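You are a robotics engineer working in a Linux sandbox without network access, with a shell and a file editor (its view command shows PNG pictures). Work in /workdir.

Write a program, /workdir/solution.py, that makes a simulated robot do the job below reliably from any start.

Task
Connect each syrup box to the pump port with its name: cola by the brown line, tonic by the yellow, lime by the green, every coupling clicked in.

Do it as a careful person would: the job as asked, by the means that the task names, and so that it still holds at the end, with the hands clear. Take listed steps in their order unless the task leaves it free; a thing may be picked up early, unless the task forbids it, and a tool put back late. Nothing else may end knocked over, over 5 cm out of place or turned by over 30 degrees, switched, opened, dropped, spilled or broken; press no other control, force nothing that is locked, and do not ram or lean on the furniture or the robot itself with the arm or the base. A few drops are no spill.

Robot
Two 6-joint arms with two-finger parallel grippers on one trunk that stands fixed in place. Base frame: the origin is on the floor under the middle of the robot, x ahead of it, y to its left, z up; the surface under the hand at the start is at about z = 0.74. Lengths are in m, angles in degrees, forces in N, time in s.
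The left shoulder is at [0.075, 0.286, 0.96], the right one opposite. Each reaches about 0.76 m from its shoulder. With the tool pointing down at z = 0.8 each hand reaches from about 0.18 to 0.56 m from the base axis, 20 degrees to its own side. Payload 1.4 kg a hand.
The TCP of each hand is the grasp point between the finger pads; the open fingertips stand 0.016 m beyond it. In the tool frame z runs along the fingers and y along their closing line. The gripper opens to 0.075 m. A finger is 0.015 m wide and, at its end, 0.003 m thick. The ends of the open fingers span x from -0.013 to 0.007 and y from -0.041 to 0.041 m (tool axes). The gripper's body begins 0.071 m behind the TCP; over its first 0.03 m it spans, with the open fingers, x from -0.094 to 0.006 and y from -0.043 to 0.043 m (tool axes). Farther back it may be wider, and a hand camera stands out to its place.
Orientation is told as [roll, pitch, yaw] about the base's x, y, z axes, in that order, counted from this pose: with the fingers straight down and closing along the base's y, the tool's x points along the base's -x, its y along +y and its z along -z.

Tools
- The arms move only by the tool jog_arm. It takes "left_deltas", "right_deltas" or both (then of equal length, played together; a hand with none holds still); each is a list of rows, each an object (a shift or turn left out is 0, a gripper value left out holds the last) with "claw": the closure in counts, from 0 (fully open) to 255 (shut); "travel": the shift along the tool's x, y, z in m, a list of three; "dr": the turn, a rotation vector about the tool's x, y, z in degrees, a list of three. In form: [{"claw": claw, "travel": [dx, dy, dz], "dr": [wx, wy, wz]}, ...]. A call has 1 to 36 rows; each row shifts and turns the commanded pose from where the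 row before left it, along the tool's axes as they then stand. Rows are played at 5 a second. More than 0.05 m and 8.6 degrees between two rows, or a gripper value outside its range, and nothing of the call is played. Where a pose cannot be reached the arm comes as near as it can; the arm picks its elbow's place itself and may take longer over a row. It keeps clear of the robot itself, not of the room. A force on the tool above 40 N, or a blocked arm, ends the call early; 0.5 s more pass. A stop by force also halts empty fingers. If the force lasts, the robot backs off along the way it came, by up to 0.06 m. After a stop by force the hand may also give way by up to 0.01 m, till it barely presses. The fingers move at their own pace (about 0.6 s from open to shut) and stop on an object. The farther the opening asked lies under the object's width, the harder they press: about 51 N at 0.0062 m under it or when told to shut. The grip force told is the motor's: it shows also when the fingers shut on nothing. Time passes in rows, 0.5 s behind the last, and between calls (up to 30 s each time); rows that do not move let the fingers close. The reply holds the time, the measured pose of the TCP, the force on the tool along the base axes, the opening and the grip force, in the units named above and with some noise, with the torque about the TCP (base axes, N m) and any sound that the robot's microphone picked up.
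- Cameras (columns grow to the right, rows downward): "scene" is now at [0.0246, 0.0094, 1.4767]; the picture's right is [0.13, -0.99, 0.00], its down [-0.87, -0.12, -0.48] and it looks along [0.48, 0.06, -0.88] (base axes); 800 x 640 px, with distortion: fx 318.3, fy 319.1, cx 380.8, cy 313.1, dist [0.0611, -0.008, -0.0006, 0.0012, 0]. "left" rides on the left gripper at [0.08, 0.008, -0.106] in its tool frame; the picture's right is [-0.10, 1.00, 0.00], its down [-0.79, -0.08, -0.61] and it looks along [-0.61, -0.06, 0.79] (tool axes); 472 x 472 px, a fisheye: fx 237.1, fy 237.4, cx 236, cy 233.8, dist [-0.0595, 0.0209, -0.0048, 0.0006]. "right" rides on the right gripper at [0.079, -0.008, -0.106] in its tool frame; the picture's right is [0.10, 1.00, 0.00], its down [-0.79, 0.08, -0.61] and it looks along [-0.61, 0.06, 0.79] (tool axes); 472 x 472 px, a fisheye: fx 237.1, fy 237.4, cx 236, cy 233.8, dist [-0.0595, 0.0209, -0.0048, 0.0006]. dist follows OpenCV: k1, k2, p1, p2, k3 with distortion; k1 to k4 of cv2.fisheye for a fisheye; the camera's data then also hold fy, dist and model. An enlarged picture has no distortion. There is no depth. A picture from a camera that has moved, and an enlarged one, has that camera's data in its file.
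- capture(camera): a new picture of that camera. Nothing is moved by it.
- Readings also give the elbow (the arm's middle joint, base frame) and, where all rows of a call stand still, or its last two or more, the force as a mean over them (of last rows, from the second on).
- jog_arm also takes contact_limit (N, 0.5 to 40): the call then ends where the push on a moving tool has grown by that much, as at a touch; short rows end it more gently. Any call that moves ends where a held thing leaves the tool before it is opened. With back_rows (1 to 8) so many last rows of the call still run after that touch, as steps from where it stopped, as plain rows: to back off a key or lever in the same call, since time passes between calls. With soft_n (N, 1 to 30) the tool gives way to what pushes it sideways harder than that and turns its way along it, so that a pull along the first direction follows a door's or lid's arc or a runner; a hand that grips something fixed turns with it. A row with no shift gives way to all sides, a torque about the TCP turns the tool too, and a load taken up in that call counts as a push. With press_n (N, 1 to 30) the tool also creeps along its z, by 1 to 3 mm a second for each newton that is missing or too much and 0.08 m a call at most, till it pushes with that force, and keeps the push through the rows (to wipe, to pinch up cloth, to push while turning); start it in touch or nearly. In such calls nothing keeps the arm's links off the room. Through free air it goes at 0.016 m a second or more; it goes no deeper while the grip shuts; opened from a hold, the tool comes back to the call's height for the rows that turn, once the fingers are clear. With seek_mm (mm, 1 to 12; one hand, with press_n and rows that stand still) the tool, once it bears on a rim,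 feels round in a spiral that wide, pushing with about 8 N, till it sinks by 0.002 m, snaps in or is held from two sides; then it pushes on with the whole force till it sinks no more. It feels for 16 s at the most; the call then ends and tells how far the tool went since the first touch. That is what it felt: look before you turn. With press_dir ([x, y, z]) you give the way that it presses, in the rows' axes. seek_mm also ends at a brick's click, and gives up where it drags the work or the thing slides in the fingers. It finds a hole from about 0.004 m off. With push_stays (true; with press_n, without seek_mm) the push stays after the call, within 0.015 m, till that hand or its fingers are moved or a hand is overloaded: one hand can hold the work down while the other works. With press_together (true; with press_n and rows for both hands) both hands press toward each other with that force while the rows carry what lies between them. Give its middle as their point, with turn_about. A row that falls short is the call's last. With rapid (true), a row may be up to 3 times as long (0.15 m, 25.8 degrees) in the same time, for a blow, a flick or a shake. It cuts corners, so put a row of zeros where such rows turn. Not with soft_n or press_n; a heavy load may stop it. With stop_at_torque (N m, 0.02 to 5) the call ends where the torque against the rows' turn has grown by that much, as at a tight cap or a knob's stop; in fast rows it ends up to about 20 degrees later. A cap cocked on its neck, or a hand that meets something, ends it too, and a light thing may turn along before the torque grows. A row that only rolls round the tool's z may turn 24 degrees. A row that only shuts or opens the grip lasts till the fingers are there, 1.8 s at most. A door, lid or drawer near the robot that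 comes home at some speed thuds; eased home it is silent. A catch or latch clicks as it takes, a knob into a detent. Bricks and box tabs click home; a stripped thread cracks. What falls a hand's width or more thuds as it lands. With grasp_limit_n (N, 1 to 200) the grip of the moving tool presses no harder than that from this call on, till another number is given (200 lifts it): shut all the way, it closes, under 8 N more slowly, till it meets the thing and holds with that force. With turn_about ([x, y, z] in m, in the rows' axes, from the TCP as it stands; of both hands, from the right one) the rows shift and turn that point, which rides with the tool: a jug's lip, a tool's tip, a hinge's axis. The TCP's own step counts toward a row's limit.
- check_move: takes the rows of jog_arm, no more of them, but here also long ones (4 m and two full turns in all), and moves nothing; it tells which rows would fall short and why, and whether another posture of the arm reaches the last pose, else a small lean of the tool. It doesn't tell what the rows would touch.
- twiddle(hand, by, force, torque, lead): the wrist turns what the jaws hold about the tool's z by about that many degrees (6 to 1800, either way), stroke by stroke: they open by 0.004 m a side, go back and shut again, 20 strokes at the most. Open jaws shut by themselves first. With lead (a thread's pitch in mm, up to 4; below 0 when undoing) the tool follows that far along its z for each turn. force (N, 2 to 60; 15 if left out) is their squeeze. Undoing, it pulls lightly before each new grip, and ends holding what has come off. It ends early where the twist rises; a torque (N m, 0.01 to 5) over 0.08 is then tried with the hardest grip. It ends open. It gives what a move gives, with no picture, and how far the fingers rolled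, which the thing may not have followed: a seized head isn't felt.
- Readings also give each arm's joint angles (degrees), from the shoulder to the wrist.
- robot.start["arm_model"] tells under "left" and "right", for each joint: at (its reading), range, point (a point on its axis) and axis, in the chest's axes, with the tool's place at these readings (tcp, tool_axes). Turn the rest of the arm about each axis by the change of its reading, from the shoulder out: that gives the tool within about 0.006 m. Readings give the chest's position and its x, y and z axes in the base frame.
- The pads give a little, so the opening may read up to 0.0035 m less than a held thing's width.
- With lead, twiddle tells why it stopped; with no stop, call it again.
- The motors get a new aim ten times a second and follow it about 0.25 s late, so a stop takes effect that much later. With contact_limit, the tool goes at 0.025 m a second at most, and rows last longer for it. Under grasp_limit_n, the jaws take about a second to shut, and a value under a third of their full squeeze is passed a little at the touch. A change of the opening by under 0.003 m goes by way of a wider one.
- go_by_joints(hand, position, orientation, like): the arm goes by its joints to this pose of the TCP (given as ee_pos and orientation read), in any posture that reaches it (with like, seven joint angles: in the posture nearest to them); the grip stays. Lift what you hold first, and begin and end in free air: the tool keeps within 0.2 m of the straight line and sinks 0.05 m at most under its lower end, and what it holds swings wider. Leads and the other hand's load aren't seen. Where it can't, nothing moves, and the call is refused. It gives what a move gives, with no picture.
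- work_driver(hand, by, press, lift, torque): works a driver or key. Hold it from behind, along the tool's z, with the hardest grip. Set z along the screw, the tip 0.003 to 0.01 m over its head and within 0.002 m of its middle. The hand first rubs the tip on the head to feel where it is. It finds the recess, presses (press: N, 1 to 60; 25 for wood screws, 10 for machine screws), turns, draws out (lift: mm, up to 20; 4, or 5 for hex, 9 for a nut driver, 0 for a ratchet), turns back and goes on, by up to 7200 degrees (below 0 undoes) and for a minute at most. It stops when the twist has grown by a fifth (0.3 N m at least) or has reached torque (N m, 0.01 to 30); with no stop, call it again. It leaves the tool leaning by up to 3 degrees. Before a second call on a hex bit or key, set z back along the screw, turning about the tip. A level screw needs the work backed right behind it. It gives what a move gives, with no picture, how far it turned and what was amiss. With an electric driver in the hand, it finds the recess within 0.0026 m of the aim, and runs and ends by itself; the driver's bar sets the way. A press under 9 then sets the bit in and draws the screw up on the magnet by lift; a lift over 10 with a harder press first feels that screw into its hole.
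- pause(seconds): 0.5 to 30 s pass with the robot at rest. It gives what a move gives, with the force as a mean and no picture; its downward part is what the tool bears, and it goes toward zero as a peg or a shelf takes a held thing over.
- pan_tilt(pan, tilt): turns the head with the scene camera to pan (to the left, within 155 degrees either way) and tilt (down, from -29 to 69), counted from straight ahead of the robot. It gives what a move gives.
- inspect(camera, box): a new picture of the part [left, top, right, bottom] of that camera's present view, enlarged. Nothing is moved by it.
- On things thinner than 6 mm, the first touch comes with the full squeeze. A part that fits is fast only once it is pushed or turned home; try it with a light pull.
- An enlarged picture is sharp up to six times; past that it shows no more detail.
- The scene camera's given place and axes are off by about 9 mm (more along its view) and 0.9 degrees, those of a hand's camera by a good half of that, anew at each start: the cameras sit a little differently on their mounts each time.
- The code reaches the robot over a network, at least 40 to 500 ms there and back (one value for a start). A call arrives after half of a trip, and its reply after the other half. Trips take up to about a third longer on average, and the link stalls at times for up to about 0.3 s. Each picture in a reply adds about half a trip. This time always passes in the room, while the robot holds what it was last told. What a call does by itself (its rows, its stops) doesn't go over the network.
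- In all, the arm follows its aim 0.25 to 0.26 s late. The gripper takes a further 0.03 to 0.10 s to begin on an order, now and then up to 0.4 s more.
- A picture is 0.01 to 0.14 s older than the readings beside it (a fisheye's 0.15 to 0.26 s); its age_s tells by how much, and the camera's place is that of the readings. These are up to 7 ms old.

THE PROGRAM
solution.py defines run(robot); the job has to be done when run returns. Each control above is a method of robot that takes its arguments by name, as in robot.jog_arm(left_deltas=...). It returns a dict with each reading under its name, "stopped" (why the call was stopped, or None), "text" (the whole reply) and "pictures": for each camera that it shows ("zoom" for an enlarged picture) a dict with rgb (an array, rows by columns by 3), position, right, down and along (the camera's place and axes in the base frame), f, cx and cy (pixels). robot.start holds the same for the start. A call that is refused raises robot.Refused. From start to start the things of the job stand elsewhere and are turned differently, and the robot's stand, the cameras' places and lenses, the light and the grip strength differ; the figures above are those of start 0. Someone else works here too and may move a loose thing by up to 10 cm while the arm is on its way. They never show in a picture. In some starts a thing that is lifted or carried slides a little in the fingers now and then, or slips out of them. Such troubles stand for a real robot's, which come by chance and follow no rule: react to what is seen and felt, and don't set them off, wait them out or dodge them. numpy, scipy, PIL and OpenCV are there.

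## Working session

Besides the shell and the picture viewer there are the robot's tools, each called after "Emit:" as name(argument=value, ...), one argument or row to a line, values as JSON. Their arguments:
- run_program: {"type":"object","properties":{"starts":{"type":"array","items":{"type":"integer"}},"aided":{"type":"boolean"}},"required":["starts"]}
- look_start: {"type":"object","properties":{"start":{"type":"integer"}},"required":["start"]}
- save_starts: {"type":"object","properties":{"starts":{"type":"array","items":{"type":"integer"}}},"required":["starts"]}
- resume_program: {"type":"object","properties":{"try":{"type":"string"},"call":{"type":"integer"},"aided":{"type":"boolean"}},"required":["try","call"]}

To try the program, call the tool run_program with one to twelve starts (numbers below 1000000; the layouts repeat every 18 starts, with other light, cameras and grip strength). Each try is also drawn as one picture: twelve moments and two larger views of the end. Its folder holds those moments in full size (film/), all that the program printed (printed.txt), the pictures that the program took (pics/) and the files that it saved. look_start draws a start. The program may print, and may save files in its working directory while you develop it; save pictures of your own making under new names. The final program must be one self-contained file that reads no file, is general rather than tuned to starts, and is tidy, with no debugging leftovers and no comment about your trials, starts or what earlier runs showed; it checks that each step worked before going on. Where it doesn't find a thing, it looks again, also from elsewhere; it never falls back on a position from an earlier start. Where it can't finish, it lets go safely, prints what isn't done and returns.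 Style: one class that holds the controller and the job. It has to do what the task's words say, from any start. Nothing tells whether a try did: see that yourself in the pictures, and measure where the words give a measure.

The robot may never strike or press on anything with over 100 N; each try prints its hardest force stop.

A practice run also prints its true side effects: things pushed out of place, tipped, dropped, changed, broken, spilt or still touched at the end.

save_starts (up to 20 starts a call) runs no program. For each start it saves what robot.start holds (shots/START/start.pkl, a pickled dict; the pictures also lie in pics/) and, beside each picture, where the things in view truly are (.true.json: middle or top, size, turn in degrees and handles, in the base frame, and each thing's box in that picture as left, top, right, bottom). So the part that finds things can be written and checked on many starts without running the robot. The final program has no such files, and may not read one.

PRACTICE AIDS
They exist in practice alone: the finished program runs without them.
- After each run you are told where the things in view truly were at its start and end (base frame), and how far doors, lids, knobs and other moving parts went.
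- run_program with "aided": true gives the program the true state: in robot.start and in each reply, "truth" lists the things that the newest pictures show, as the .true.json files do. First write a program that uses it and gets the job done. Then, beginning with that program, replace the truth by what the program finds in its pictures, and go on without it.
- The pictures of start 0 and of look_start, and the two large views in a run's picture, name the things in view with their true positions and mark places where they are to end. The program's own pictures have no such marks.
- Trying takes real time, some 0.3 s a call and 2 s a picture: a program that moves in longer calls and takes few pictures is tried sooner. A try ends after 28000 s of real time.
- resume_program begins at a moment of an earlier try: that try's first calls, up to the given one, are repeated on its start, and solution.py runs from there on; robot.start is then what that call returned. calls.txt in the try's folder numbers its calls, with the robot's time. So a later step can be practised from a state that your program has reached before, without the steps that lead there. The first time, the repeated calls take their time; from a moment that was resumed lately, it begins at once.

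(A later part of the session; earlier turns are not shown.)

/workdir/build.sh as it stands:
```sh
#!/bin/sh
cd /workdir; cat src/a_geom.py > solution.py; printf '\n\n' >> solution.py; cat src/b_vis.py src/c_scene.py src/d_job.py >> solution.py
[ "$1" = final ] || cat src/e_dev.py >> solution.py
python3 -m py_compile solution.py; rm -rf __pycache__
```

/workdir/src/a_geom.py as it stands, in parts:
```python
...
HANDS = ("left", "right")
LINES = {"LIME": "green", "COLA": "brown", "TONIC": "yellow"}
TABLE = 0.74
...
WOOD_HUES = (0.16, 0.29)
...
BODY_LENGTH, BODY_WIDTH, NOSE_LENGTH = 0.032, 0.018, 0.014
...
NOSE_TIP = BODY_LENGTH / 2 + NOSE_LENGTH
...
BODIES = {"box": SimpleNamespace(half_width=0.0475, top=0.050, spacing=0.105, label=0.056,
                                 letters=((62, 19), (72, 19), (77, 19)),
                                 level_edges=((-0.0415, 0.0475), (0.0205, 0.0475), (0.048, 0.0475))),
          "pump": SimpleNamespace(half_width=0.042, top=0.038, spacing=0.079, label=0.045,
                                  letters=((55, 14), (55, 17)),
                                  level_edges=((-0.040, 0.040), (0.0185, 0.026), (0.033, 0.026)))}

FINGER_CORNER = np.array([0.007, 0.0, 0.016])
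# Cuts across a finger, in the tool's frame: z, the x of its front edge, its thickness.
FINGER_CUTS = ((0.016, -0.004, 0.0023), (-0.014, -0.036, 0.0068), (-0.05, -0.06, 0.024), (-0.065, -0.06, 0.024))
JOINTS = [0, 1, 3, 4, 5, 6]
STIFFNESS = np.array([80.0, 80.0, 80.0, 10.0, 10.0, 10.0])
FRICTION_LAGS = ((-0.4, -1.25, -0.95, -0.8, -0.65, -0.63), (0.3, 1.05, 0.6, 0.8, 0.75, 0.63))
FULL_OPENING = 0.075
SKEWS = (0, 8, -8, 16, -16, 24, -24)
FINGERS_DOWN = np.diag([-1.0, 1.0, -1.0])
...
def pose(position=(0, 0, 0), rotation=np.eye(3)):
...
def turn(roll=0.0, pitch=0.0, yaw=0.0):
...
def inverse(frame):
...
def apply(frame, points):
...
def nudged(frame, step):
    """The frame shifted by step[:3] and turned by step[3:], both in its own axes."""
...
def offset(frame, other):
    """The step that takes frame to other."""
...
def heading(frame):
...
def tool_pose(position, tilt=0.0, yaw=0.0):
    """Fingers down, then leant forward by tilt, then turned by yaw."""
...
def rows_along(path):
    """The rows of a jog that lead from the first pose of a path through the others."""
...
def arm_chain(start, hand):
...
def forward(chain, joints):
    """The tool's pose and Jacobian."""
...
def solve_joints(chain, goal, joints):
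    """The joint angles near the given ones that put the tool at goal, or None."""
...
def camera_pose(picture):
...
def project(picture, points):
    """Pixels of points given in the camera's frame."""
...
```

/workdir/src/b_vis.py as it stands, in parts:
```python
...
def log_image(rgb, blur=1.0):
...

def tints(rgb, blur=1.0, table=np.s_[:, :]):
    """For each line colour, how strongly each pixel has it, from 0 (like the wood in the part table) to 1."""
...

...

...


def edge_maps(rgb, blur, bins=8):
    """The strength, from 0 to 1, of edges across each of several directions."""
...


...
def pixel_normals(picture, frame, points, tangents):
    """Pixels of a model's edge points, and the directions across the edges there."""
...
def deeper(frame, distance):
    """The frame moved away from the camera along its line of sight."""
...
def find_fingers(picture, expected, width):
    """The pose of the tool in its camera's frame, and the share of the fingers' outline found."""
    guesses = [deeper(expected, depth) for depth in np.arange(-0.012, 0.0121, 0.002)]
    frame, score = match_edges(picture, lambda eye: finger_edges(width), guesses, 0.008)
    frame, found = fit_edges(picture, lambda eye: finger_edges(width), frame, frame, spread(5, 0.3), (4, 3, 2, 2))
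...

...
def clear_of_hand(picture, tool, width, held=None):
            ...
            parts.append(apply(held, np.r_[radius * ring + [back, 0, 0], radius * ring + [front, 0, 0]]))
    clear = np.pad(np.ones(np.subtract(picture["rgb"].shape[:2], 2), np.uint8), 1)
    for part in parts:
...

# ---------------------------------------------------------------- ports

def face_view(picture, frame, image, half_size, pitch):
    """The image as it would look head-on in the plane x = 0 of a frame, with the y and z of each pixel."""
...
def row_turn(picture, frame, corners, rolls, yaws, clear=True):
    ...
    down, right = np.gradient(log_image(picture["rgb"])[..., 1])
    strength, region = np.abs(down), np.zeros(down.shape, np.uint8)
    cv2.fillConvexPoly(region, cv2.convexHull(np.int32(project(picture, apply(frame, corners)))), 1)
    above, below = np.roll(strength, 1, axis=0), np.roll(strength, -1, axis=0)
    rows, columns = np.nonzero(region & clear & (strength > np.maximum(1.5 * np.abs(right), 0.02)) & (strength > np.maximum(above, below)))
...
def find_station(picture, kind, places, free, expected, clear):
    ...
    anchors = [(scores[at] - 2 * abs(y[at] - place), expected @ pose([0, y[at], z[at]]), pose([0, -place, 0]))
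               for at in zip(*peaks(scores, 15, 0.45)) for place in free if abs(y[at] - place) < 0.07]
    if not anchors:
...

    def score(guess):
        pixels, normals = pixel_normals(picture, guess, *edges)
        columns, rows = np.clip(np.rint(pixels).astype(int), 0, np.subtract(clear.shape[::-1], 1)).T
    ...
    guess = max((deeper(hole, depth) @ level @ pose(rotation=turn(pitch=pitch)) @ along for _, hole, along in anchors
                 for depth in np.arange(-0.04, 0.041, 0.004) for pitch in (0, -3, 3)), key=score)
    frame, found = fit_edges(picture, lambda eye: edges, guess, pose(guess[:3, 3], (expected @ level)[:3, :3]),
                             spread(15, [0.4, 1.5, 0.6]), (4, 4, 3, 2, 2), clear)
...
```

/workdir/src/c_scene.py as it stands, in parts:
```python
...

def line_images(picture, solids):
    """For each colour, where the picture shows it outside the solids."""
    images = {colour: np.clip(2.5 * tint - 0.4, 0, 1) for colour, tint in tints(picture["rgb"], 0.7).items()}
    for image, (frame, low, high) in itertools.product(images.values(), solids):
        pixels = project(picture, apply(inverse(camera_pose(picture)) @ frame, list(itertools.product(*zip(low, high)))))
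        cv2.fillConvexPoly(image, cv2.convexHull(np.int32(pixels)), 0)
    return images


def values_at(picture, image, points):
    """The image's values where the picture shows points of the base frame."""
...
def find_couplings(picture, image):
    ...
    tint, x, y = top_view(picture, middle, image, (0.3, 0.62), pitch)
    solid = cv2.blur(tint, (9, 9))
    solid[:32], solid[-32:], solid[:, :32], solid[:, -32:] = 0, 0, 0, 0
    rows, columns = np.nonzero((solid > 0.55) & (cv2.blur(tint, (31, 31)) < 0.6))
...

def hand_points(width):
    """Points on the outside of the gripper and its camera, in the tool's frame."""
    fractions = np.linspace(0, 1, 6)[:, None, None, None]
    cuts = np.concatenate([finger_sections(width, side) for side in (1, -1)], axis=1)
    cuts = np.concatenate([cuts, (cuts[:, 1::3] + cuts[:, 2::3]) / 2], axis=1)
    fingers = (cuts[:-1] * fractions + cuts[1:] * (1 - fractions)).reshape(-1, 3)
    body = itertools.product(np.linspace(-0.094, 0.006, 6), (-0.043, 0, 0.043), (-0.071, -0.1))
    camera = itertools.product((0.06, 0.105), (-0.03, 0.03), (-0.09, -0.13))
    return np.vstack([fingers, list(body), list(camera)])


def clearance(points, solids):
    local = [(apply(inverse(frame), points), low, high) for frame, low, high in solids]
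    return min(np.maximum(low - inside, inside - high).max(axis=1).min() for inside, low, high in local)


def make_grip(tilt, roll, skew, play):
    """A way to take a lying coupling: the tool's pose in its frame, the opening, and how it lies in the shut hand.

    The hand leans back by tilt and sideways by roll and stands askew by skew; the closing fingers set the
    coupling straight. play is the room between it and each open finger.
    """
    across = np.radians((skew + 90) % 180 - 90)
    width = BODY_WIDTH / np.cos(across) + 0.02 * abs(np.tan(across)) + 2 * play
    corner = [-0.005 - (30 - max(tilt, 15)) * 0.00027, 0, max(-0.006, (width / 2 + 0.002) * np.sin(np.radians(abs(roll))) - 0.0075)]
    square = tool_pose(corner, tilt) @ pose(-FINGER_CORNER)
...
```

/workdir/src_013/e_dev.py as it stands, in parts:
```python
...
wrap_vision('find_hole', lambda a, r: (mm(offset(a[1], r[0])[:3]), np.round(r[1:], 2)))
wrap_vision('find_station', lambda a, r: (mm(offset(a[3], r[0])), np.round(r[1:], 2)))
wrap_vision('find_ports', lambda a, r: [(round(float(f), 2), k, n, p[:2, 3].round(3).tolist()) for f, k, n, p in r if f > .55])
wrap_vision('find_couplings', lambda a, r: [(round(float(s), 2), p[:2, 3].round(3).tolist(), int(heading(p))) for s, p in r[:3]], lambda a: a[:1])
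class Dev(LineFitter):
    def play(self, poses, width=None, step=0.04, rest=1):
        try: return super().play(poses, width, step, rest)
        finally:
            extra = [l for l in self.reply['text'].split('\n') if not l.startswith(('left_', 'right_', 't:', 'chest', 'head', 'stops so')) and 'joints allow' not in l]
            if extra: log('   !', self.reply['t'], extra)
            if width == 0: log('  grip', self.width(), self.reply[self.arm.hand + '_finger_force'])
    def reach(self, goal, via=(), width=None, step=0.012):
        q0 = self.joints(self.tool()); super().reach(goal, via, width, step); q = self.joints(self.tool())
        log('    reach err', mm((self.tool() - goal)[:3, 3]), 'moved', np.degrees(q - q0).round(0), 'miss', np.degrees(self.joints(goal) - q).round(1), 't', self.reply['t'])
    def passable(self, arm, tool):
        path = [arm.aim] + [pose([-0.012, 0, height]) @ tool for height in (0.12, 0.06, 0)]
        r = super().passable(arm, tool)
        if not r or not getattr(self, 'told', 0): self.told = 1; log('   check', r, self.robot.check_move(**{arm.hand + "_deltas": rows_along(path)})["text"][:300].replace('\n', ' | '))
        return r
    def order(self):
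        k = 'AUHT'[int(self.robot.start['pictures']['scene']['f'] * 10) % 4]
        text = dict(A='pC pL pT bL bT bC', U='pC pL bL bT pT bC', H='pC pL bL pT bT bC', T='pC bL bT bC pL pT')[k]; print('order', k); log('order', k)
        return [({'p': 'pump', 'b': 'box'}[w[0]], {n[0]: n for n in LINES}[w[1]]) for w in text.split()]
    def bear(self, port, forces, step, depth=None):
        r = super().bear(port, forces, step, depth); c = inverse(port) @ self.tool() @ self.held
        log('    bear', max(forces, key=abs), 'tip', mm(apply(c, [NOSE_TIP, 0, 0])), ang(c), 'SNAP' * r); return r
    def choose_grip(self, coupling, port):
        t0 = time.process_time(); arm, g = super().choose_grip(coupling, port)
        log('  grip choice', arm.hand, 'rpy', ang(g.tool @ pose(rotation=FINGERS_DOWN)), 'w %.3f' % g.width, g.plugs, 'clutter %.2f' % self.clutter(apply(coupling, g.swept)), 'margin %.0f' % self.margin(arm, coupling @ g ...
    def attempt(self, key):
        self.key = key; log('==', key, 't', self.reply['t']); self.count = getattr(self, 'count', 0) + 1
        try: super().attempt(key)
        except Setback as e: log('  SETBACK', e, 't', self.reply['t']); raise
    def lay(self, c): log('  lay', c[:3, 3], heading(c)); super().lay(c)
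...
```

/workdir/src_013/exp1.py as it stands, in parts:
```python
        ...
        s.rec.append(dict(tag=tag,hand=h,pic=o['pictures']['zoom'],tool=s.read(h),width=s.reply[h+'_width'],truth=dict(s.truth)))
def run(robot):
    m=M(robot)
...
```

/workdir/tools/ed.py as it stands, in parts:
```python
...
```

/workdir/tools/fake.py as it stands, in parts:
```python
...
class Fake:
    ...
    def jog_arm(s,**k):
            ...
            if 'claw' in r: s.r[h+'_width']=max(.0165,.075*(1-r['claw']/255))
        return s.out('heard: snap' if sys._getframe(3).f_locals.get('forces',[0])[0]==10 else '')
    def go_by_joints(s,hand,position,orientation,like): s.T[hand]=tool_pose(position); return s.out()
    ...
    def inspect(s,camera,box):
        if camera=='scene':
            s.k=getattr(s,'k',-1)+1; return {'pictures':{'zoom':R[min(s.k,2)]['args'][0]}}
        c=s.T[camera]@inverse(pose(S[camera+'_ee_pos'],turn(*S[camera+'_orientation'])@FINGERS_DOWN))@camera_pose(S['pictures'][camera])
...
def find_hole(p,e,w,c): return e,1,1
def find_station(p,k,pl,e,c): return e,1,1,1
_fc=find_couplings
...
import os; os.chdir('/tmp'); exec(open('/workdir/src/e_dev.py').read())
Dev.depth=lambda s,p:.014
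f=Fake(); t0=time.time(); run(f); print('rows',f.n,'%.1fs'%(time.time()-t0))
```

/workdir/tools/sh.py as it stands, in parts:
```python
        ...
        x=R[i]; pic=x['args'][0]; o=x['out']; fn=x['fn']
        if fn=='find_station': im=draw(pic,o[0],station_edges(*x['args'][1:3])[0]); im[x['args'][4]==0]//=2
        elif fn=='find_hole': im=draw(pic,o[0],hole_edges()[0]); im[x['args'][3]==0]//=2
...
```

```bash
cd /workdir; cat > /tmp/e1.py <<'EOF'
exec(open('/workdir/tools/ed.py').read())
# ---- vision
block(B,'def tints(','def edge_maps(','''def tints(rgb, blur=1.0, table=True):
    """For each line colour, how strongly each pixel has it, from 0 (like the wood where table is set) to 1."""
    logs = log_image(rgb, blur)
    hues = logs[..., :2] - logs[..., 1:]
    wood = ((hues > [-0.03, 0.13]) & (hues < [0.35, 0.55])).all(axis=2) & table

    def against(wood):
        light, samples = logs[wood, 0], hues[wood]
        usual = np.median(samples[light >= np.percentile(light, 60)], axis=0) if len(light) > 200 else WOOD_HUES
        return cv2.split(hues - np.float32(usual))

    red, yellow = against(wood)
    shade_red, shade_yellow = against(wood & (cv2.dilate(rgb.max(axis=2), np.ones((5, 5))) < 242))
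    return {"green": np.clip(np.minimum((-red - 0.12) / 0.33, (yellow + 0.13) / 0.2), 0, 1),
            "brown": np.clip((shade_red - 0.5 * np.maximum(shade_yellow - 0.05, 0) - 0.04) / 0.22, 0, 1),
            "yellow": np.clip(np.minimum((yellow - np.abs(red) - 0.08) / 0.35, (red + 0.25) / 0.1), 0, 1)}


def covered(picture, points):
    """Marks the pixels inside the convex outline of points given in the camera's frame."""
    hull = cv2.convexHull(np.int32(np.clip(project(picture, points), -9999, 9999)))
    return cv2.fillConvexPoly(np.zeros(picture["rgb"].shape[:2], np.uint8), hull, 1) > 0


''')
sub(B,'''    guesses = [deeper(expected, depth) for depth in np.arange(-0.012, 0.0121, 0.002)]
    frame, score = match_edges(picture, lambda eye: finger_edges(width), guesses, 0.008)''','''    guesses = [deeper(expected, depth) for depth in np.arange(-0.012, 0.0121, 0.002)]
    frame, score = match_edges(picture, lambda eye: finger_edges(width), guesses, 0.014)''')
block(B,'''    clear = np.pad(np.ones(np.subtract''','''

# ---------------------------------------------------------------- ports''','''    hidden, size = np.any([covered(picture, part) for part in parts], axis=0), int(0.012 * picture["f"]) + 1
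    hidden = cv2.dilate(np.uint8(hidden), cv2.getStructuringElement(cv2.MORPH_ELLIPSE, (size, size)))
    return np.pad(1 - hidden[1:-1, 1:-1], 1)
''')
sub(B,'''    strength, region = np.abs(down), np.zeros(down.shape, np.uint8)
    cv2.fillConvexPoly(region, cv2.convexHull(np.int32(project(picture, apply(frame, corners)))), 1)
''','''    strength, region = np.abs(down), covered(picture, apply(frame, corners))
''')
sub(B,'''    def score(guess):
        pixels, normals = pixel_normals(picture, guess, *edges)''','''    def score(guess):
        pixels, normals = pixel_normals(picture, guess, *edges)''')
sub(B,'''for depth in np.arange(-0.04, 0.041, 0.004) for pitch in (0, -3, 3)), key=score)''','''for depth in np.arange(-0.04, 0.041, 0.004) for pitch in (0, -3, 3)),
                key=lambda guess: score(guess) - 0.5 * abs(offset(expected, guess)[1]))''')
sub(B,'abs(y[at] - place) < 0.07]','abs(y[at] - place) < 0.11]')
# ---- scene
block(C,'def line_images(','def values_at(','''def line_images(picture, solids):
    """For each colour, where the picture shows it outside the solids."""
    to_camera = inverse(camera_pose(picture))
    table = covered(picture, apply(to_camera, list(itertools.product((0.28, 0.46), (-0.24, 0.28), [TABLE]))))
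    hidden = np.any([covered(picture, apply(to_camera @ frame, list(itertools.product(*zip(low, high)))))
                     for frame, low, high in solids], axis=0)
    return {colour: np.clip(2.5 * tint - 0.4, 0, 1) * ~hidden for colour, tint in tints(picture["rgb"], 0.7, table).items()}


''')
sub(C,'''    solid = cv2.blur(tint, (9, 9))
''','''    tint = cv2.morphologyEx(tint, cv2.MORPH_CLOSE, np.ones((5, 5)))
    solid = cv2.blur(tint, (9, 9))
''')
block(C,'def hand_points(','def make_grip(','''def hand_points(width):
    """Points on the outside of the gripper and its camera, in the tool's frame."""
    fractions = np.linspace(0, 1, 6)[:, None, None, None]
    back, front, outer = np.transpose([finger_sections(width, side) for side in (1, -1)], (2, 1, 0, 3))
    cuts = np.concatenate([back, front, outer, front + outer - back, outer + (front - back) / 2], axis=1)
    fingers = (cuts[:-1] * fractions + cuts[1:] * (1 - fractions)).reshape(-1, 3)
    body = itertools.product(np.linspace(-0.094, 0.006, 6), (-0.043, 0, 0.043), (-0.071, -0.1))
    camera = itertools.product((0.065, 0.098), (-0.022, 0.022), (-0.09, -0.122))
    return np.vstack([fingers, list(body), list(camera)])


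def clearance(points, solids, slack=0.0):
    local = [(apply(inverse(frame), points), low, high) for frame, low, high in solids]
    return min((np.maximum(low - inside, inside - high).max(axis=1) - slack).min() for inside, low, high in local)


def room_for_hand(tool, width, solids):
    """How far the hand stays from the solids, allowing for a lean that its readings do not show."""
    points = hand_points(width)
    return clearance(apply(tool, points), solids, 0.002 + 0.06 * np.linalg.norm(points - FINGER_CORNER, axis=1))


''')
sub(C,'corner = [-0.005 - (30 - max(tilt, 15)) * 0.00027, 0,','corner = [-0.009 - (30 - max(tilt, 15)) * 0.00015, 0,')
EOF
python3 /tmp/e1.py
cat > src/d_job.py <<'EOF'


# ---------------------------------------------------------------- the job

class Setback(Exception):
    """A step did not work, so the coupling has to be tried afresh."""


class LineFitter:
    """Controls the arms and connects the lines, one coupling at a time."""

    HEAD_POSES = ((5, 60), (-20, 64), (30, 64), (5, 45))
    PARKING = {"left": (0.27, 0.46, 0.99), "right": (0.27, -0.42, 0.99)}
    READY = {"left": (0.31, 0.2, 0.9), "right": (0.31, -0.2, 0.9)}
    CARRY_HEIGHT = 0.87
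    TRIES_PER_ROUND = (4, 3, 3)

    def __init__(self, robot):
        self.robot, self.reply = robot, robot.start
        self.arms = {hand: self.describe_arm(hand) for hand in HANDS}
        self.arm = self.arms["left"]
        self.head, self.head_picture = None, None
        self.ports, self.plugged = {}, set()
        self.overview, self.lines, self.tried = None, {}, []
        # The coupling at work: where it lay, its pose in the hand, its port as that hand sees it, whether it clicked.
        self.lying, self.held, self.port, self.snapped = None, None, None, False

    def describe_arm(self, hand):
        start = self.robot.start
        tool = pose(start[hand + "_ee_pos"], turn(*start[hand + "_orientation"]) @ FINGERS_DOWN)
        chain, lens = arm_chain(start, hand), start["pictures"][hand]
        seed = solve_joints(chain, tool_pose(self.READY[hand], 20), np.radians(start[hand + "_joint angles"])[JOINTS])
        return SimpleNamespace(hand=hand, chain=chain, seed=seed, aim=tool, lens=lens, lags=np.radians(FRICTION_LAGS),
                               mount=inverse(tool) @ camera_pose(lens), mount_error=None, shift=np.zeros(3))

    def ask(self, control, **arguments):
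        try:
            return getattr(self.robot, control)(**arguments)
        except self.robot.Refused as refusal:
            raise Setback(f"{control} was refused: {refusal}") from refusal

    # ------------------------------------------------------------ moving the arm at work

    def tool(self):
        return pose(self.reply[self.arm.hand + "_ee_pos"], turn(*self.reply[self.arm.hand + "_orientation"]) @ FINGERS_DOWN)

    def width(self):
        return self.reply[self.arm.hand + "_width"]

    def joints(self, goal):
        joints = solve_joints(self.arm.chain, goal, self.arm.seed)
        if joints is None:
            raise Setback("a pose was out of reach")
        return joints

    def command(self, joints):
        """The tool's pose at joint angles, kept inside their ranges."""
        low, high = self.arm.chain.limits.T
        return forward(self.arm.chain, np.clip(joints, low + 0.035, high - 0.035))[0]

    def play(self, poses, width=None, step=0.04, rest=1):
        """Commands the poses in turn, and the opening if one is given."""
        arm, path = self.arm, [self.arm.aim]
        for start, goal in itertools.pairwise([arm.aim, *poses]):
            way = offset(start, goal)
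            count = int(np.ceil(max(np.linalg.norm(way[:3]) / step, np.degrees(np.linalg.norm(way[3:])) / 7.5, 1)))
            path += [self.command(self.joints(nudged(start, way * (k + 1) / count))) for k in range(count)]
        path += rest * path[-1:]
        for first in range(0, len(path) - 1, 36):
            part = path[first:first + 37]
            rows = rows_along(part)
            if width is not None:
                rows[0]["claw"] = int(round(255 * (1 - width / FULL_OPENING)))
            self.reply = self.ask("jog_arm", **{arm.hand + "_deltas": rows})
            arm.aim, self.snapped = part[-1], self.snapped or "snap" in self.reply["text"]
            if self.reply["stopped"] or "out of reach" in self.reply["text"]:
                arm.aim = self.tool()
                raise Setback(self.reply["stopped"] or "a pose was out of reach")

    def lag(self, change):
        """How far each joint's command has to lead it, for a change of its angle."""
        backward, onward = self.arm.lags
        return (backward + onward + np.clip(change / np.radians(0.3), -1, 1) * (onward - backward)) / 2

    def reach(self, goal, via=(), width=None, step=0.012, in_free_air=True):
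        """Brings the tool itself to goal, allowing for the joints' friction and sag, and learns these anew."""
        before, wanted = self.joints(via[-1] if via else self.tool()), self.joints(goal)
        self.play([*via, self.command(wanted + self.lag(wanted - before))], width, step)
        if in_free_air:
            after, usual = self.joints(self.tool()), np.radians(FRICTION_LAGS)
            lead, moved = self.joints(self.arm.aim) - after, np.abs(after - before) > np.radians(2.5 if via else 0.8)
            surprise = lead - np.where(moved, self.lag(after - before), np.clip(lead, *self.arm.lags))
            onward = np.where(moved, after > before, surprise > 0)
            lags = self.arm.lags + np.clip(surprise, -0.025, 0.025) * np.where([~onward, onward], 0.7, 0.35)
            self.arm.lags = np.clip(lags, usual - 0.03, usual + 0.03)

    def park(self):
        """Lifts the hand clear and takes it out of the head camera's way."""
        tool, parking = self.tool(), tool_pose(self.PARKING[self.arm.hand])
        if tool[2, 3] < 0.89:
            with contextlib.suppress(Setback):
                self.play([pose([min(0.0, 0.4 - tool[0, 3]) / 2, 0, 0.92 - tool[2, 3]]) @ self.arm.aim], rest=0)
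        like = np.insert(np.degrees(self.joints(parking)), 2, 0).tolist()
        try:
            self.reply = self.ask("go_by_joints", hand=self.arm.hand, position=parking[:3, 3].tolist(), orientation=[0, 0, 0], like=like)
            self.arm.aim = self.tool() if self.reply["stopped"] else parking
        except Setback:
            with contextlib.suppress(Setback):
                self.play([parking])

    # ------------------------------------------------------------ looking

    def look_down(self, head, x_range, y_range):
        """An enlarged picture of a part of the table, taken with the head at a pan and tilt."""
        if head != self.head:
            self.reply = self.ask("pan_tilt", pan=head[0], tilt=head[1])
            self.head, self.head_picture = head, self.ask("capture", camera="scene")["pictures"]["scene"]
        picture = self.head_picture
        corners = apply(inverse(camera_pose(picture)), list(itertools.product(x_range, y_range, (TABLE, TABLE + 0.06))))
        pixels = np.clip(project(picture, corners), 0, picture["rgb"].shape[1::-1])
        return self.ask("inspect", camera="scene", box=[int(v) for v in (*pixels.min(axis=0), *pixels.max(axis=0))])["pictures"]["zoom"]

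    def look_ahead(self, point, half_size):
        """An enlarged picture from the hand around a point of the tool's frame, and the camera's pose."""
        column, row = project(self.arm.lens, apply(inverse(self.arm.mount), point))[0]
        box = np.clip([column - half_size, row - half_size, column + half_size, row + half_size], 0, self.arm.lens["rgb"].shape[0])
        picture = self.ask("inspect", camera=self.arm.hand, box=[int(v) for v in box])["pictures"]["zoom"]
        tool, error = self.tool(), np.eye(4) if self.arm.mount_error is None else self.arm.mount_error
        return picture, tool @ inverse(error) @ inverse(tool) @ camera_pose(picture)

    def calibrate(self):
        """Learns from the open fingers where the hand's camera truly sits."""
        self.play([tool_pose(self.READY[self.arm.hand])], 0.06, rest=2)
        picture, camera = self.look_ahead(FINGER_CORNER, 90)
        expected = inverse(camera) @ self.tool()
        seen, score, found = find_fingers(picture, expected, self.width())
        if score > 0.45 and found > 0.4:
            self.arm.mount_error = inverse(expected) @ seen

    def note_port(self, key, port):
        """Notes where a port now stands. The pump's other ports go with it."""
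        if key[0] == "pump" and key in self.ports:
            motion = port @ inverse(self.ports[key])
            self.ports.update({other: motion @ place for other, place in self.ports.items() if other[0] == "pump"})
        self.ports[key] = port

    def survey(self, wanted):
        """Finds the free ports and reads their names, from one place after another till the wanted ones show."""
        free = set()
        for head in self.HEAD_POSES:
            found = [port for y_range in ((-0.05, 0.48), (-0.36, 0.14)) for port in find_ports(self.look_down(head, (0.42, 0.68), y_range))]
            seen = {(kind, name): port for fit, kind, name, port in sorted(found, key=lambda port: port[0]) if fit > 0.7}
            for kind in BODIES:
                row = [key for key in seen if key[0] == kind and key not in self.plugged]
                if len(row) > (1 if kind == "pump" else 2):
                    ports = lined_up([seen[key] for key in row])
                else:
                    ports = [pose(seen[key][:3, 3], self.ports.get(key, seen[key])[:3, :3]) for key in row]
                for key, port in zip(row, ports):
                    self.note_port(key, port)
            free |= set(seen)
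            if free >= set(wanted):
                break
        return free

    def solids(self):
        return [solid for key, port in self.ports.items() for solid in port_solids(key[0], port, key in self.plugged)]

    def partner(self, key):
        return next(kind for kind in BODIES if kind != key[0]), key[1]

    def look_over(self, head):
        self.overview = self.look_down(head, (0.17, 0.66), (-0.45, 0.55))
        self.lines = line_images(self.overview, self.solids())

    def loose_ends(self, name, least):
        """The poses of the couplings of a line that the last look over the table showed in front of the ports."""
        limit = max(port[0, 3] for port in self.ports.values()) + 0.04
        return [end for score, end in find_couplings(self.overview, self.lines[LINES[name]]) if score > least and end[0, 3] < limit]

    def loose_end(self, key):
        """The pose of the coupling on the table that belongs in a port."""
        port, partner = self.ports[key], self.ports[self.partner(key)]
        wanted = 1 if self.partner(key) in self.plugged else 2

        def detour(coupling):
            return np.linalg.norm((coupling - port)[:2, 3]) - np.linalg.norm((coupling - partner)[:2, 3])

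        for head, least in zip(self.HEAD_POSES, (0.6, 0.55, 0.45, 0.35)):
            self.look_over(head)
            ends = self.loose_ends(key[1], least)[:wanted]
            if len(ends) == wanted or ends and detour(ends[0]) < 0:
                return min(ends, key=detour)
        raise Setback("the coupling was not to be seen")

    # ------------------------------------------------------------ taking up and laying down

    def margin(self, arm, goal, rise=0.0):
        """By how many degrees all joints stay inside their ranges at a pose of the tool, and so much above it."""
        margins = []
        for height in {0.0, rise}:
            joints = solve_joints(arm.chain, pose([0, 0, height]) @ goal, arm.seed)
            if joints is None:
                return -180
            margins += [joints - arm.chain.limits[:, 0], arm.chain.limits[:, 1] - joints]
        return np.degrees(np.min(margins))

    def clutter(self, points, colours=LINES.values()):
        """The share of the points at which a line lies."""
        return np.max([values_at(self.overview, self.lines[colour], points) for colour in colours], axis=0).mean()

    def passable(self, arm, tool):
        """Whether an arm gets down to a pose, with some room to spare, without meeting the robot itself."""
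        path = [arm.aim] + [pose([-0.012, 0, height]) @ tool for height in (0.12, 0.06, 0)]
        return "short by" not in self.ask("check_move", **{arm.hand + "_deltas": rows_along(path)})["text"]

    def likeness(self, tool):
        """How much a pose of the tool is like those at which the fingers failed to take a coupling."""
        steps = [offset(tool, other) for other in self.tried]
        return sum(max(0.0, 1 - np.linalg.norm(step[3:]) / 0.35) for step in steps if np.linalg.norm(step[:3]) < 0.025)

    def choose_grip(self, coupling, port):
        """The arm and grip to take a coupling with; its plugs tells whether it will do for the port."""
        solids, choices = self.solids(), []
        for style in itertools.product((30, 22, 15, 0), (0, 8, -8, 15, -15), SKEWS, (0, 180), (0.008, 0.004)):
            grip = make_grip(style[0], style[1], style[2] + style[3], style[4])
            grip.room = room_for_hand(coupling @ grip.tool, grip.width, solids)
            if grip.room > 0:
                cost = grip.cost + 20 * (not grip.plugs) + 20 * self.clutter(apply(coupling, grip.swept)) \
                    + 200 * max(0.008 - grip.room, 0) + 4 * self.likeness(coupling @ grip.tool)
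                choices += [(cost + 5 * abs(port[1, 3] - self.READY[hand][1]), hand, grip) for hand in HANDS]
        for _, hand, grip in sorted(choices, key=lambda choice: choice[0]):
            arm, tool, seated = self.arms[hand], coupling @ grip.tool, port @ pose([-BODY_LENGTH / 2, 0, 0]) @ inverse(grip.held)
            if self.margin(arm, tool, 0.125) > 6 and (not grip.plugs or self.margin(arm, seated, 0.03) > 12) and self.passable(arm, tool):
                return arm, grip
        raise Setback("the coupling lay out of reach")

    def locate(self, colour, coupling, window):
        """Sees from the hand where exactly a coupling lies."""
        picture, camera = self.look_ahead(apply(inverse(self.tool()), coupling[:3, 3]), 50 + 600 * window)
        seen, score, found = find_lying_coupling(picture, colour, inverse(camera) @ coupling, window)
        if score < 0.33 or found < 0.35:
            raise Setback("the coupling was not where it had been seen")
        return camera @ seen

    def pick(self, colour, coupling, grip):
        """Takes a coupling from the table, looking at it again and again on the way down."""
        if self.arm.mount_error is None:
            self.calibrate()
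        self.arm.lags = np.radians(FRICTION_LAGS)
        above = pose([-0.02 * (grip.room < 0.03), 0, 0.1]) @ coupling @ grip.tool
        self.reach(above, [pose([0, 0, 0.045]) @ above], grip.width, step=0.04)
        seen = self.locate(colour, coupling, 0.04)
        self.arm.shift = np.clip((seen - coupling)[:3, 3], -0.02, 0.02)
        self.tried.append(coupling @ grip.tool)
        for height in (0.055, 0.022, 0, 0, 0):
            self.reach(pose([0, 0, height]) @ seen @ grip.tool)
            seen = self.locate(colour, seen, 0.008)
            miss = apply(inverse(seen) @ self.tool(), FINGER_CORNER) - apply(grip.tool, FINGER_CORNER)
            if (np.abs(miss) < [0.0025, 0.003, 0.0015]).all():
                break
        else:
            if (np.abs(miss) > [0.005, 0.006, 0.004]).any():
                raise Setback("the fingers did not get round the coupling")
        self.lying, self.held, self.port = seen, grip.held @ pose(-miss * [1, 0, 1]), None
        self.play([], 0, rest=6)
        self.check_grip()
        self.tried.pop()

    def check_grip(self):
        if not 0.0145 < self.width() < 0.0185:
            raise Setback("the fingers did not hold the coupling squarely")

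    def lift(self):
        """The poses that raise the held coupling, first drawing it out from under whatever is over it."""
        coupling = self.tool() @ self.held
        over = apply(pose(-self.arm.shift) @ coupling, list(itertools.product((0, 0.016, NOSE_TIP), (-0.009, 0.009), (0.02, 0.04))))
        back = -0.025 * coupling[:3, 0] * [1, 1, 0] * (clearance(over, self.solids()) < 0.008)
        rise = self.CARRY_HEIGHT - coupling[2, 3]
        return [pose(back + [0, 0, height]) @ self.arm.aim for height in (min(rise, 0.008), rise)]

    def lay(self, coupling):
        """Puts the held coupling down at a pose."""
        tool = coupling @ inverse(self.held)
        via = self.lift() + [pose([0, 0, self.CARRY_HEIGHT - coupling[2, 3]]) @ tool]
        self.reach(pose([0, 0, 0.001]) @ tool, via, step=0.025, in_free_air=False)
        self.let_go()

    def let_go(self):
        self.held = None
        with contextlib.suppress(Setback):
            self.play([], max(self.width(), BODY_WIDTH) + 0.012, rest=3)
            self.play([pose([0, 0, 0.04]) @ self.arm.aim @ pose([0, 0, -0.02])], step=0.02, rest=0)

    def better_place(self, key):
        """A free place, in reach, at which the held coupling would point more nearly at its port."""
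        port, solids = self.ports[key], self.solids()
        side = np.sign(self.ports[self.partner(key)][1, 3] - port[1, 3])
        away = (90 - side * (heading(self.lying) - heading(port))) % 360 - 90
        others = [colour for name, colour in LINES.items() if name != key[1]]
        outline = np.array(list(itertools.product(np.arange(-0.03, 0.031, 0.005), np.arange(-0.02, 0.021, 0.005), [0])))
        target, places = apply(port, [-0.13, 0, 0]), []
        for angle, x, y in itertools.product(np.linspace(np.clip(away, -45, 45), away, 5), *2 * [np.arange(-0.08, 0.081, 0.02)]):
            place = pose(self.lying[:3, 3] + [x, y, 0], turn(yaw=heading(port) - side * angle))
            unshifted = pose(-self.arm.shift) @ place
            cost = abs(angle) / 10 + 10 * np.linalg.norm((place[:3, 3] - target)[:2]) + 5 * np.hypot(x, y)
            places.append((cost + 20 * self.clutter(apply(unshifted, outline), others), place, unshifted))
        for _, place, unshifted in sorted(places, key=lambda choice: choice[0]):
            room = min(room_for_hand(unshifted @ inverse(self.held), 0.03, solids), clearance(apply(unshifted, outline), solids))
            if room > 0.02 and self.margin(self.arm, place @ inverse(self.held), 0.125) > 3:
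                return place
        return self.lying

    # ------------------------------------------------------------ plugging in

    def before(self, gap, aside=0.0, rise=0.0):
        """The tool's pose that holds the coupling's nose at a gap in front of the port."""
        return self.port @ pose([-gap - NOSE_TIP, aside, rise]) @ inverse(self.held)

    def nose(self):
        """Where the tip of the held coupling is, in the port's frame."""
        return apply(inverse(self.port) @ self.tool() @ self.held, [NOSE_TIP, 0, 0])

    def see_held(self, colour):
        """Sees how the coupling lies in the fingers. Gives the picture and the camera's pose."""
        self.check_grip()
        picture, camera = self.look_ahead(FINGER_CORNER - [0.012, 0, 0], 45)
        for window in (0.004, 0.01):
            seen, score, found = find_held_coupling(picture, colour, inverse(camera) @ self.tool() @ self.held, window)
            if score > 0.4 and found > 0.45:
                self.held = inverse(self.tool()) @ camera @ seen
                return picture, camera
        raise Setback("the coupling was not to be seen in the fingers")

    def unhidden(self, picture, camera):
        tool = inverse(camera) @ self.tool()
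        return clear_of_hand(picture, tool @ pose([0, self.held[1, 3], 0]), BODY_WIDTH, tool @ self.held)

    def see_station(self, key):
        """Finds the port from all that the hand sees of it and its neighbours. Tells whether it did."""
        spacing, row = BODIES[key[0]].spacing, {}
        for other, port in self.ports.items():
            x, y, _ = apply(inverse(self.ports[key]), port[:3, 3])
            if other[0] == key[0] and np.hypot(x, y - spacing * round(y / spacing)) < 0.012:
                row[other] = spacing * round(y / spacing)
        places, free = np.array(list(row.values())), [y for other, y in row.items() if other not in self.plugged]
        picture, camera = self.look_ahead(apply(inverse(self.tool()) @ self.port, [0, places.mean() / 2, 0]), 110)
        seen, score, found = find_station(picture, key[0], places, free, inverse(camera) @ self.port, self.unhidden(picture, camera))
        if score < 0.38 or found < 0.45 or abs(offset(self.port, camera @ seen)[1]) > 0.038:
            return False
        self.port = camera @ seen
        return True

    def find_port(self, key):
        """Carries the coupling to its port and looks down at that from beside it."""
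        via, side = self.lift(), np.sign(self.ports[self.partner(key)][1, 3] - self.ports[key][1, 3])
        for gap, aside in ((0.025, 0.035), (0.025, -0.035), (0.045, 0.05)):
            lookout = self.before(gap, side * aside, self.CARRY_HEIGHT - self.port[2, 3])
            if self.margin(self.arm, lookout) > 5:
                self.reach(lookout, via, step=0.035)
                self.check_grip()
                via = []
                if self.see_station(key):
                    return
        raise Setback("the port was not where it had been seen")

    def line_up(self, key):
        """Brings the nose close in front of the port, and sees the hole from there."""
        for gap in (0.024, 0.036, 0.024, 0.036):
            self.reach(self.before(gap, rise=-0.002), step=0.018)
            picture, camera = self.see_held(LINES[key[1]])
            if apply(inverse(self.held), FINGER_CORNER)[0] > -0.002:
                raise Setback("the coupling had slid back in the fingers")
            seen, score, found = find_hole(picture, inverse(camera) @ self.port, 0.008, self.unhidden(picture, camera))
            if score > 0.5 and found > 0.5:
                self.port = camera @ seen
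                error = offset(self.before(gap, rise=-0.002), self.tool())
                if np.linalg.norm(error[:3]) < 0.01 and np.linalg.norm(error[3:]) < np.radians(5):
                    return
        raise Setback("the hole was not to be seen")

    def bear(self, forces, step, ahead=0.0, lean=np.eye(3)):
        """Pushes the coupling along the port's axis with each of the forces in turn, by commanding poses beyond it."""
        start = self.port @ pose([self.nose()[0] + ahead, 0, 0], lean)
        joints, farther = (self.joints(start @ pose([way - NOSE_TIP, 0, 0]) @ inverse(self.held)) for way in (0, 0.01))
        tool, jacobian = forward(self.arm.chain, joints)
        lever = start[:3, 3] - tool[:3, 3]
        give = jacobian.T @ np.r_[start[:3, 0], np.cross(lever, start[:3, 0])] / STIFFNESS
        with contextlib.suppress(Setback):
            self.play([self.command(joints + self.lag((farther - joints) * np.sign(force)) + force * give) for force in forces], step=step)
        self.check_grip()

    def push_home(self):
        """Pushes till the coupling clicks, following what slides away and leaning a little each way if need be."""
        self.bear(range(1, 9), 0.012)
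        for force, pitch, yaw in ((26, 0, 0), (31, 0, 0), (31, 0, 0), (31, 0, 3), (31, 0, -3), (31, 3, 0), (31, -3, 0)):
            if self.snapped:
                break
            self.bear(force * np.array([0.4, 0.55, 0.7, 0.85, 1, 1, 0.7, 0.45, 0.2]), 0.045, 0.005, turn(0, pitch, yaw))
            depth, aside, _ = self.nose()
            if depth > NOSE_LENGTH + 0.003:
                self.port = self.port @ pose([depth - NOSE_LENGTH, aside, 0], turn(yaw=-np.degrees(aside / 0.12)))
            if depth < 0.0065:
                break

    def draw_out(self, limit):
        """Pulls at the coupling with a force that grows to a limit. Tells whether it came out."""
        for force in range(0, limit + 1, 3):
            self.bear([-force], 0.02)
            if self.nose()[0] < -0.001:
                self.reach(self.before(0.025), in_free_air=False)
                return True
        self.bear([0], 0.03)
        return False

    def plug(self, key):
        """Pushes the held coupling into its port till it clicks and withstands a pull."""
        self.port = pose(self.arm.shift) @ self.ports[key]
        for rise in (0, -0.003, 0.003):
            self.find_port(key)
            self.line_up(key)
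            self.snapped, stood = False, self.port
            self.reach(self.before(-0.005, rise=rise), step=0.008, in_free_air=False)
            self.push_home()
            self.note_port(key, self.ports[key] @ inverse(stood) @ self.port)
            if not self.draw_out(6 if self.snapped else 15):
                if not self.snapped:
                    raise Setback("the coupling stuck")
                self.plugged.add(key)
                return self.let_go()
        raise Setback("the coupling did not click in")

    # ------------------------------------------------------------ the whole job

    def attempt(self, key):
        self.survey([key])
        coupling = self.loose_end(key)
        self.arm, grip = self.choose_grip(coupling, self.ports[key])
        self.pick(LINES[key[1]], coupling, grip)
        if grip.plugs:
            self.plug(key)
        else:
            self.lay(self.better_place(key))

    def clear_away(self):
        """Puts down what the hand still holds and parks it."""
        with contextlib.suppress(Setback):
            if self.held is not None and self.width() > 0.005 and (self.tool() @ self.held)[2, 3] > self.lying[2, 3] + 0.015:
                if self.port is None or (np.abs(self.nose() - [0.02, 0, 0]) > [0.025, 0.015, 0.015]).any() or self.draw_out(15):
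                    self.lay(self.lying)
        if self.held is not None:
            self.let_go()
        self.park()

    def connect(self, key, tries):
        for _ in range(tries):
            try:
                self.attempt(key)
            except Setback as setback:
                print(f"{key[1]} {key[0]}: {setback}")
            self.clear_away()
            if key in self.plugged:
                return

    def order(self):
        """The free ports, from where the boxes and the pump meet outward, so that no line comes to bar a free port."""
        def rank(key):
            middle = np.mean([port[1, 3] for (kind, _), port in self.ports.items() if kind != key[0]])
            return sum(abs(port[1, 3] - middle) < abs(self.ports[key][1, 3] - middle) for (kind, _), port in self.ports.items() if kind == key[0])

        keys = [key for key in self.ports if key not in self.plugged and self.partner(key) in self.ports]
        return sorted(keys, key=lambda key: (rank(key) > 1, key[0] == "box", rank(key)))

    def check_work(self):
        """Counts a port as open again where its hole shows and its line has a loose end too many."""
        for key in self.plugged & self.survey(set(PORTS) - set(self.ports)):
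            self.look_over(self.HEAD_POSES[0])
            if len(self.loose_ends(key[1], 0.6)) > (self.partner(key) not in self.plugged):
                self.plugged.remove(key)

    def run(self):
        for self.arm in self.arms.values():
            with contextlib.suppress(Setback):
                self.play([tool_pose(self.PARKING[self.arm.hand])], rest=0)
        try:
            self.survey(PORTS)
            for tries in self.TRIES_PER_ROUND:
                for key in self.order():
                    self.connect(key, tries)
                self.check_work()
                if self.plugged == set(PORTS):
                    return print("All three lines are connected and every coupling has clicked in.")
        except Setback as setback:
            print(setback)
        for kind, name in sorted(set(PORTS) - self.plugged):
            print(f"Not done: the {LINES[name]} line is not connected to the {name} {kind} port.")


def run(robot):
    LineFitter(robot).run()
EOF
cat > /tmp/e2.py <<'EOF'
exec(open('/workdir/tools/ed.py').read())
sub(A,'''
FINGER_CORNER =''','''PORTS = tuple(itertools.product(BODIES, LINES))

FINGER_CORNER =''')
sub(E,"mm(offset(a[3], r[0])), np.round(r[1:], 2)))\nwrap_vision('find_ports'","mm(offset(a[4], r[0])), np.round(r[1:], 2)))\nwrap_vision('find_ports'")
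sub(E,"[(round(float(f), 2), k, n, p[:2, 3].round(3).tolist()) for f, k, n, p in r if f > .55]","[(k[0] + n[0], round(float(f), 2), p[:2, 3].round(3).tolist()) for f, k, n, p in r if f > .55]")
block(E,'class Dev(','def run(','''class Dev(LineFitter):
    def play(self, poses, width=None, step=0.04, rest=1):
        try: return super().play(poses, width, step, rest)
        finally:
            extra = [l for l in self.reply['text'].split('\\n') if not l.startswith(('left_', 'right_', 't:', 'chest', 'head', 'stops so')) and 'joints allow' not in l]
            if extra: log('   !', self.reply['t'], extra)
            if width == 0: log('  grip', self.width(), self.reply[self.arm.hand + '_finger_force'])
    def reach(self, goal, *a, **k):
        q0 = self.joints(self.tool()); super().reach(goal, *a, **k); q = self.joints(self.tool())
        log('    reach err', mm((self.tool() - goal)[:3, 3]), 'miss', np.degrees(self.joints(goal) - q).round(1), 'lag', np.degrees(self.arm.lags.mean(0) - np.radians(FRICTION_LAGS).mean(0)).round(1), 't', self.reply['t'])
    def bear(self, forces, *a):
        try: super().bear(forces, *a)
        finally:
            c = inverse(self.port) @ self.tool() @ self.held
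            log('    bear', round(float(max(forces, key=abs))), 'tip', mm(apply(c, [NOSE_TIP, 0, 0])), ang(c), 'F', np.round(self.reply[self.arm.hand + '_wrist_force']))
    def see_held(self, colour):
        r = super().see_held(colour); log('    corner', mm(apply(inverse(self.held), FINGER_CORNER))); return r
    def choose_grip(self, coupling, port):
        t0 = time.process_time(); arm, g = super().choose_grip(coupling, port)
        log('  grip choice', arm.hand, 'rpy', ang(g.tool @ pose(rotation=FINGERS_DOWN)), 'w %.3f' % g.width, g.plugs, 'room %.0f' % (1e3 * g.room), 'clutter %.2f' % self.clutter(apply(coupling, g.swept)), 'margin %.0f' % self.margin(arm, coupling @ g.tool), '%.1fs' % (time.process_time() - t0)); return arm, g
    def attempt(self, key):
        self.key = key; log('==', key, 't', self.reply['t']); self.count = getattr(self, 'count', 0) + 1
        if self.count > 16: raise RuntimeError('too many attempts')
        try: super().attempt(key)
        except Setback as e: log('  SETBACK', e, 't', self.reply['t']); raise
        if key in self.plugged: log('  SNAP')
    def lay(self, c): log('  lay', c[:3, 3], heading(c)); super().lay(c)
''')
sub(E,"wrap_vision('find_ports', lambda a, r: [(k[0] + n[0], round(float(f), 2), p[:2, 3].round(3).tolist()) for f, k, n, p in r if f > .55])","wrap_vision('find_ports', lambda a, r: [(k[0] + n[0], round(float(f), 2), p[:2, 3].round(3).tolist()) for f, k, n, p in r if f > .55])")
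sub('/workdir/tools/sh.py',"station_edges(*x['args'][1:3])[0]); im[x['args'][4]==0]//=2","station_edges(*x['args'][1:4])[0]); im[x['args'][5]==0]//=2")
sub('/workdir/tools/fake.py',"def find_station(p,k,pl,e,c): return e,1,1,1","def find_station(p,k,pl,fr,e,c): return e,1,1")
sub('/workdir/tools/fake.py',"sys._getframe(3).f_locals.get('forces',[0])[0]==10","max(sys._getframe(4).f_locals.get('forces',[0]))>20")
sub('/workdir/tools/fake.py',"s.k=getattr(s,'k',-1)+1; return {'pictures':{'zoom':R[min(s.k,2)]['args'][0]}}","y=sys._getframe(2).f_locals['y_range'][0]; return {'pictures':{'zoom':R[0 if y==-.05 else 1 if y==-.36 else 2]['args'][0]}}")
sub('/workdir/tools/fake.py',"Dev.depth=lambda s,p:.014","Dev.nose=lambda s:np.array([.014,0,0]); Dev.check_work=lambda s:None")
EOF
python3 /tmp/e2.py; ./build.sh; time python3 tools/fake.py; head -40 /tmp/log.txt | cut -c1-200
```

```text
All three lines are connected and every coupling has clicked in.
attempts 6 plugged 6 t 119.0
rows 703 44.9s
   ! 1.0 ['']
   ! 2.0 ['']
  #0 find_ports [('bC', 0.91, [0.487, 0.266]), ('bT', 0.91, [0.485, 0.161]), ('bL', 0.92, [0.484, 0.056])] 1.7s
  #1 find_ports [('bL', 0.92, [0.484, 0.055]), ('pT', 0.94, [0.467, -0.215]), ('pL', 0.9, [0.467, -0.136]), ('pC', 0.91, [0.466, -0.056])] 1.7s
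== ('pump', 'COLA') t 3.0
  #2 find_ports [('bC', 0.91, [0.487, 0.266]), ('bT', 0.91, [0.485, 0.161]), ('bL', 0.92, [0.484, 0.056])] 1.6s
  #3 find_ports [('bL', 0.92, [0.484, 0.055]), ('pT', 0.94, [0.467, -0.215]), ('pL', 0.9, [0.467, -0.136]), ('pC', 0.91, [0.466, -0.056])] 1.6s
  #4 find_couplings [(0.95, [0.39, -0.25], -90), (0.94, [0.378, 0.28], 89)] 0.4s
  grip choice right rpy [  0. -30.   0.] w 0.034 True room 26 clutter 0.05 margin 8 2.2s
   ! 4.0 ['']
  #5 find_fingers (array([0., 0., 0., 0., 0., 0.]), array([1, 1])) 0.0s
   ! 5.0 ['']
    reach err [-2.  -1.1 -7.8] miss [ 0.1 -1.  -0.6  0.8 -0.1  0. ] lag [ 0.  -0.6 -0.3  0.4  0.   0. ] t 5.0
  #6 find_lying_coupling (0.04, array([0., 0., 0., 0., 0., 0.]), array([1, 1])) 0.0s
   ! 6.0 ['']
    reach err [ 7.7 -1.   2.3] miss [ 0.4 -0.3  1.2  0.2 -0.4  0.6] lag [ 0.2 -0.7  0.3  0.5  0.   0.3] t 6.0
  #7 find_lying_coupling (0.008, array([0., 0., 0., 0., 0., 0.]), array([1, 1])) 0.0s
   ! 7.0 ['']
    reach err [-4.4  3.  -2.7] miss [-0.4 -0.1 -0.6  0.1  0.6 -0.9] lag [-0.  -0.8 -0.   0.6  0.3 -0.1] t 7.0
  #8 find_lying_coupling (0.008, array([0., 0., 0., 0., 0., 0.]), array([1, 1])) 0.0s
   ! 8.0 ['']
    reach err [-0.3 -4.6  0.1] miss [ 0.3 -0.  -0.2  0.  -1.   0.5] lag [-0.  -0.8 -0.   0.6 -0.2  0.1] t 8.0
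  #9 find_lying_coupling (0.008, array([0., 0., 0., 0., 0., 0.]), array([1, 1])) 0.0s
   ! 9.0 ['']
    reach err [3.  3.2 6.3] miss [-0.1  1.   0.4 -0.6  0.5 -0.4] lag [-0.  -0.  -0.   0.6  0.1 -0.1] t 9.0
  #10 find_lying_coupling (0.008, array([0., 0., 0., 0., 0., 0.]), array([1, 1])) 0.0s
   ! 10.0 ['']
    reach err [-2.5 -3.1 -2.9] miss [ 0.1 -0.5 -0.2  0.  -0.5  0.3] lag [-0.  -0.3 -0.   0.6 -0.1 -0.1] t 10.0
  #11 find_lying_coupling (0.008, array([0., 0., 0., 0., 0., 0.]), array([1, 1])) 0.0s
   ! 11.0 ['']
  grip 0.0165 0.1
   ! 12.0 ['']
    reach err [0.8 3.3 1.6] miss [-0.1 -0.2  0.6  0.   0.3  0.3] lag [-0.1 -0.4  0.3  0.6  0.   0.1] t 12.0
  #12 find_station (array([0., 0., 0., 0., 0., 0.]), array([1, 1])) 0.0s
   ! 13.0 ['']
    reach err [-0.9 -3.4 -2. ] miss [ 0.3 -0.  -0.4  0.   0.1  0.1] lag [ 0.1 -0.4  0.1  0.6  0.1  0.1] t 13.0
  #13 find_held_coupling (0.004, array([0., 0., 0., 0., 0., 0.]), array([1, 1])) 0.0s
    corner [-5.7 -0.  -8.9]
  #14 find_hole (array([0., 0., 0.]), array([1, 1])) 0.0s
   ! 14.0 ['']
real	0m46.924s
user	0m47.549s
sys	0m1.324s
```

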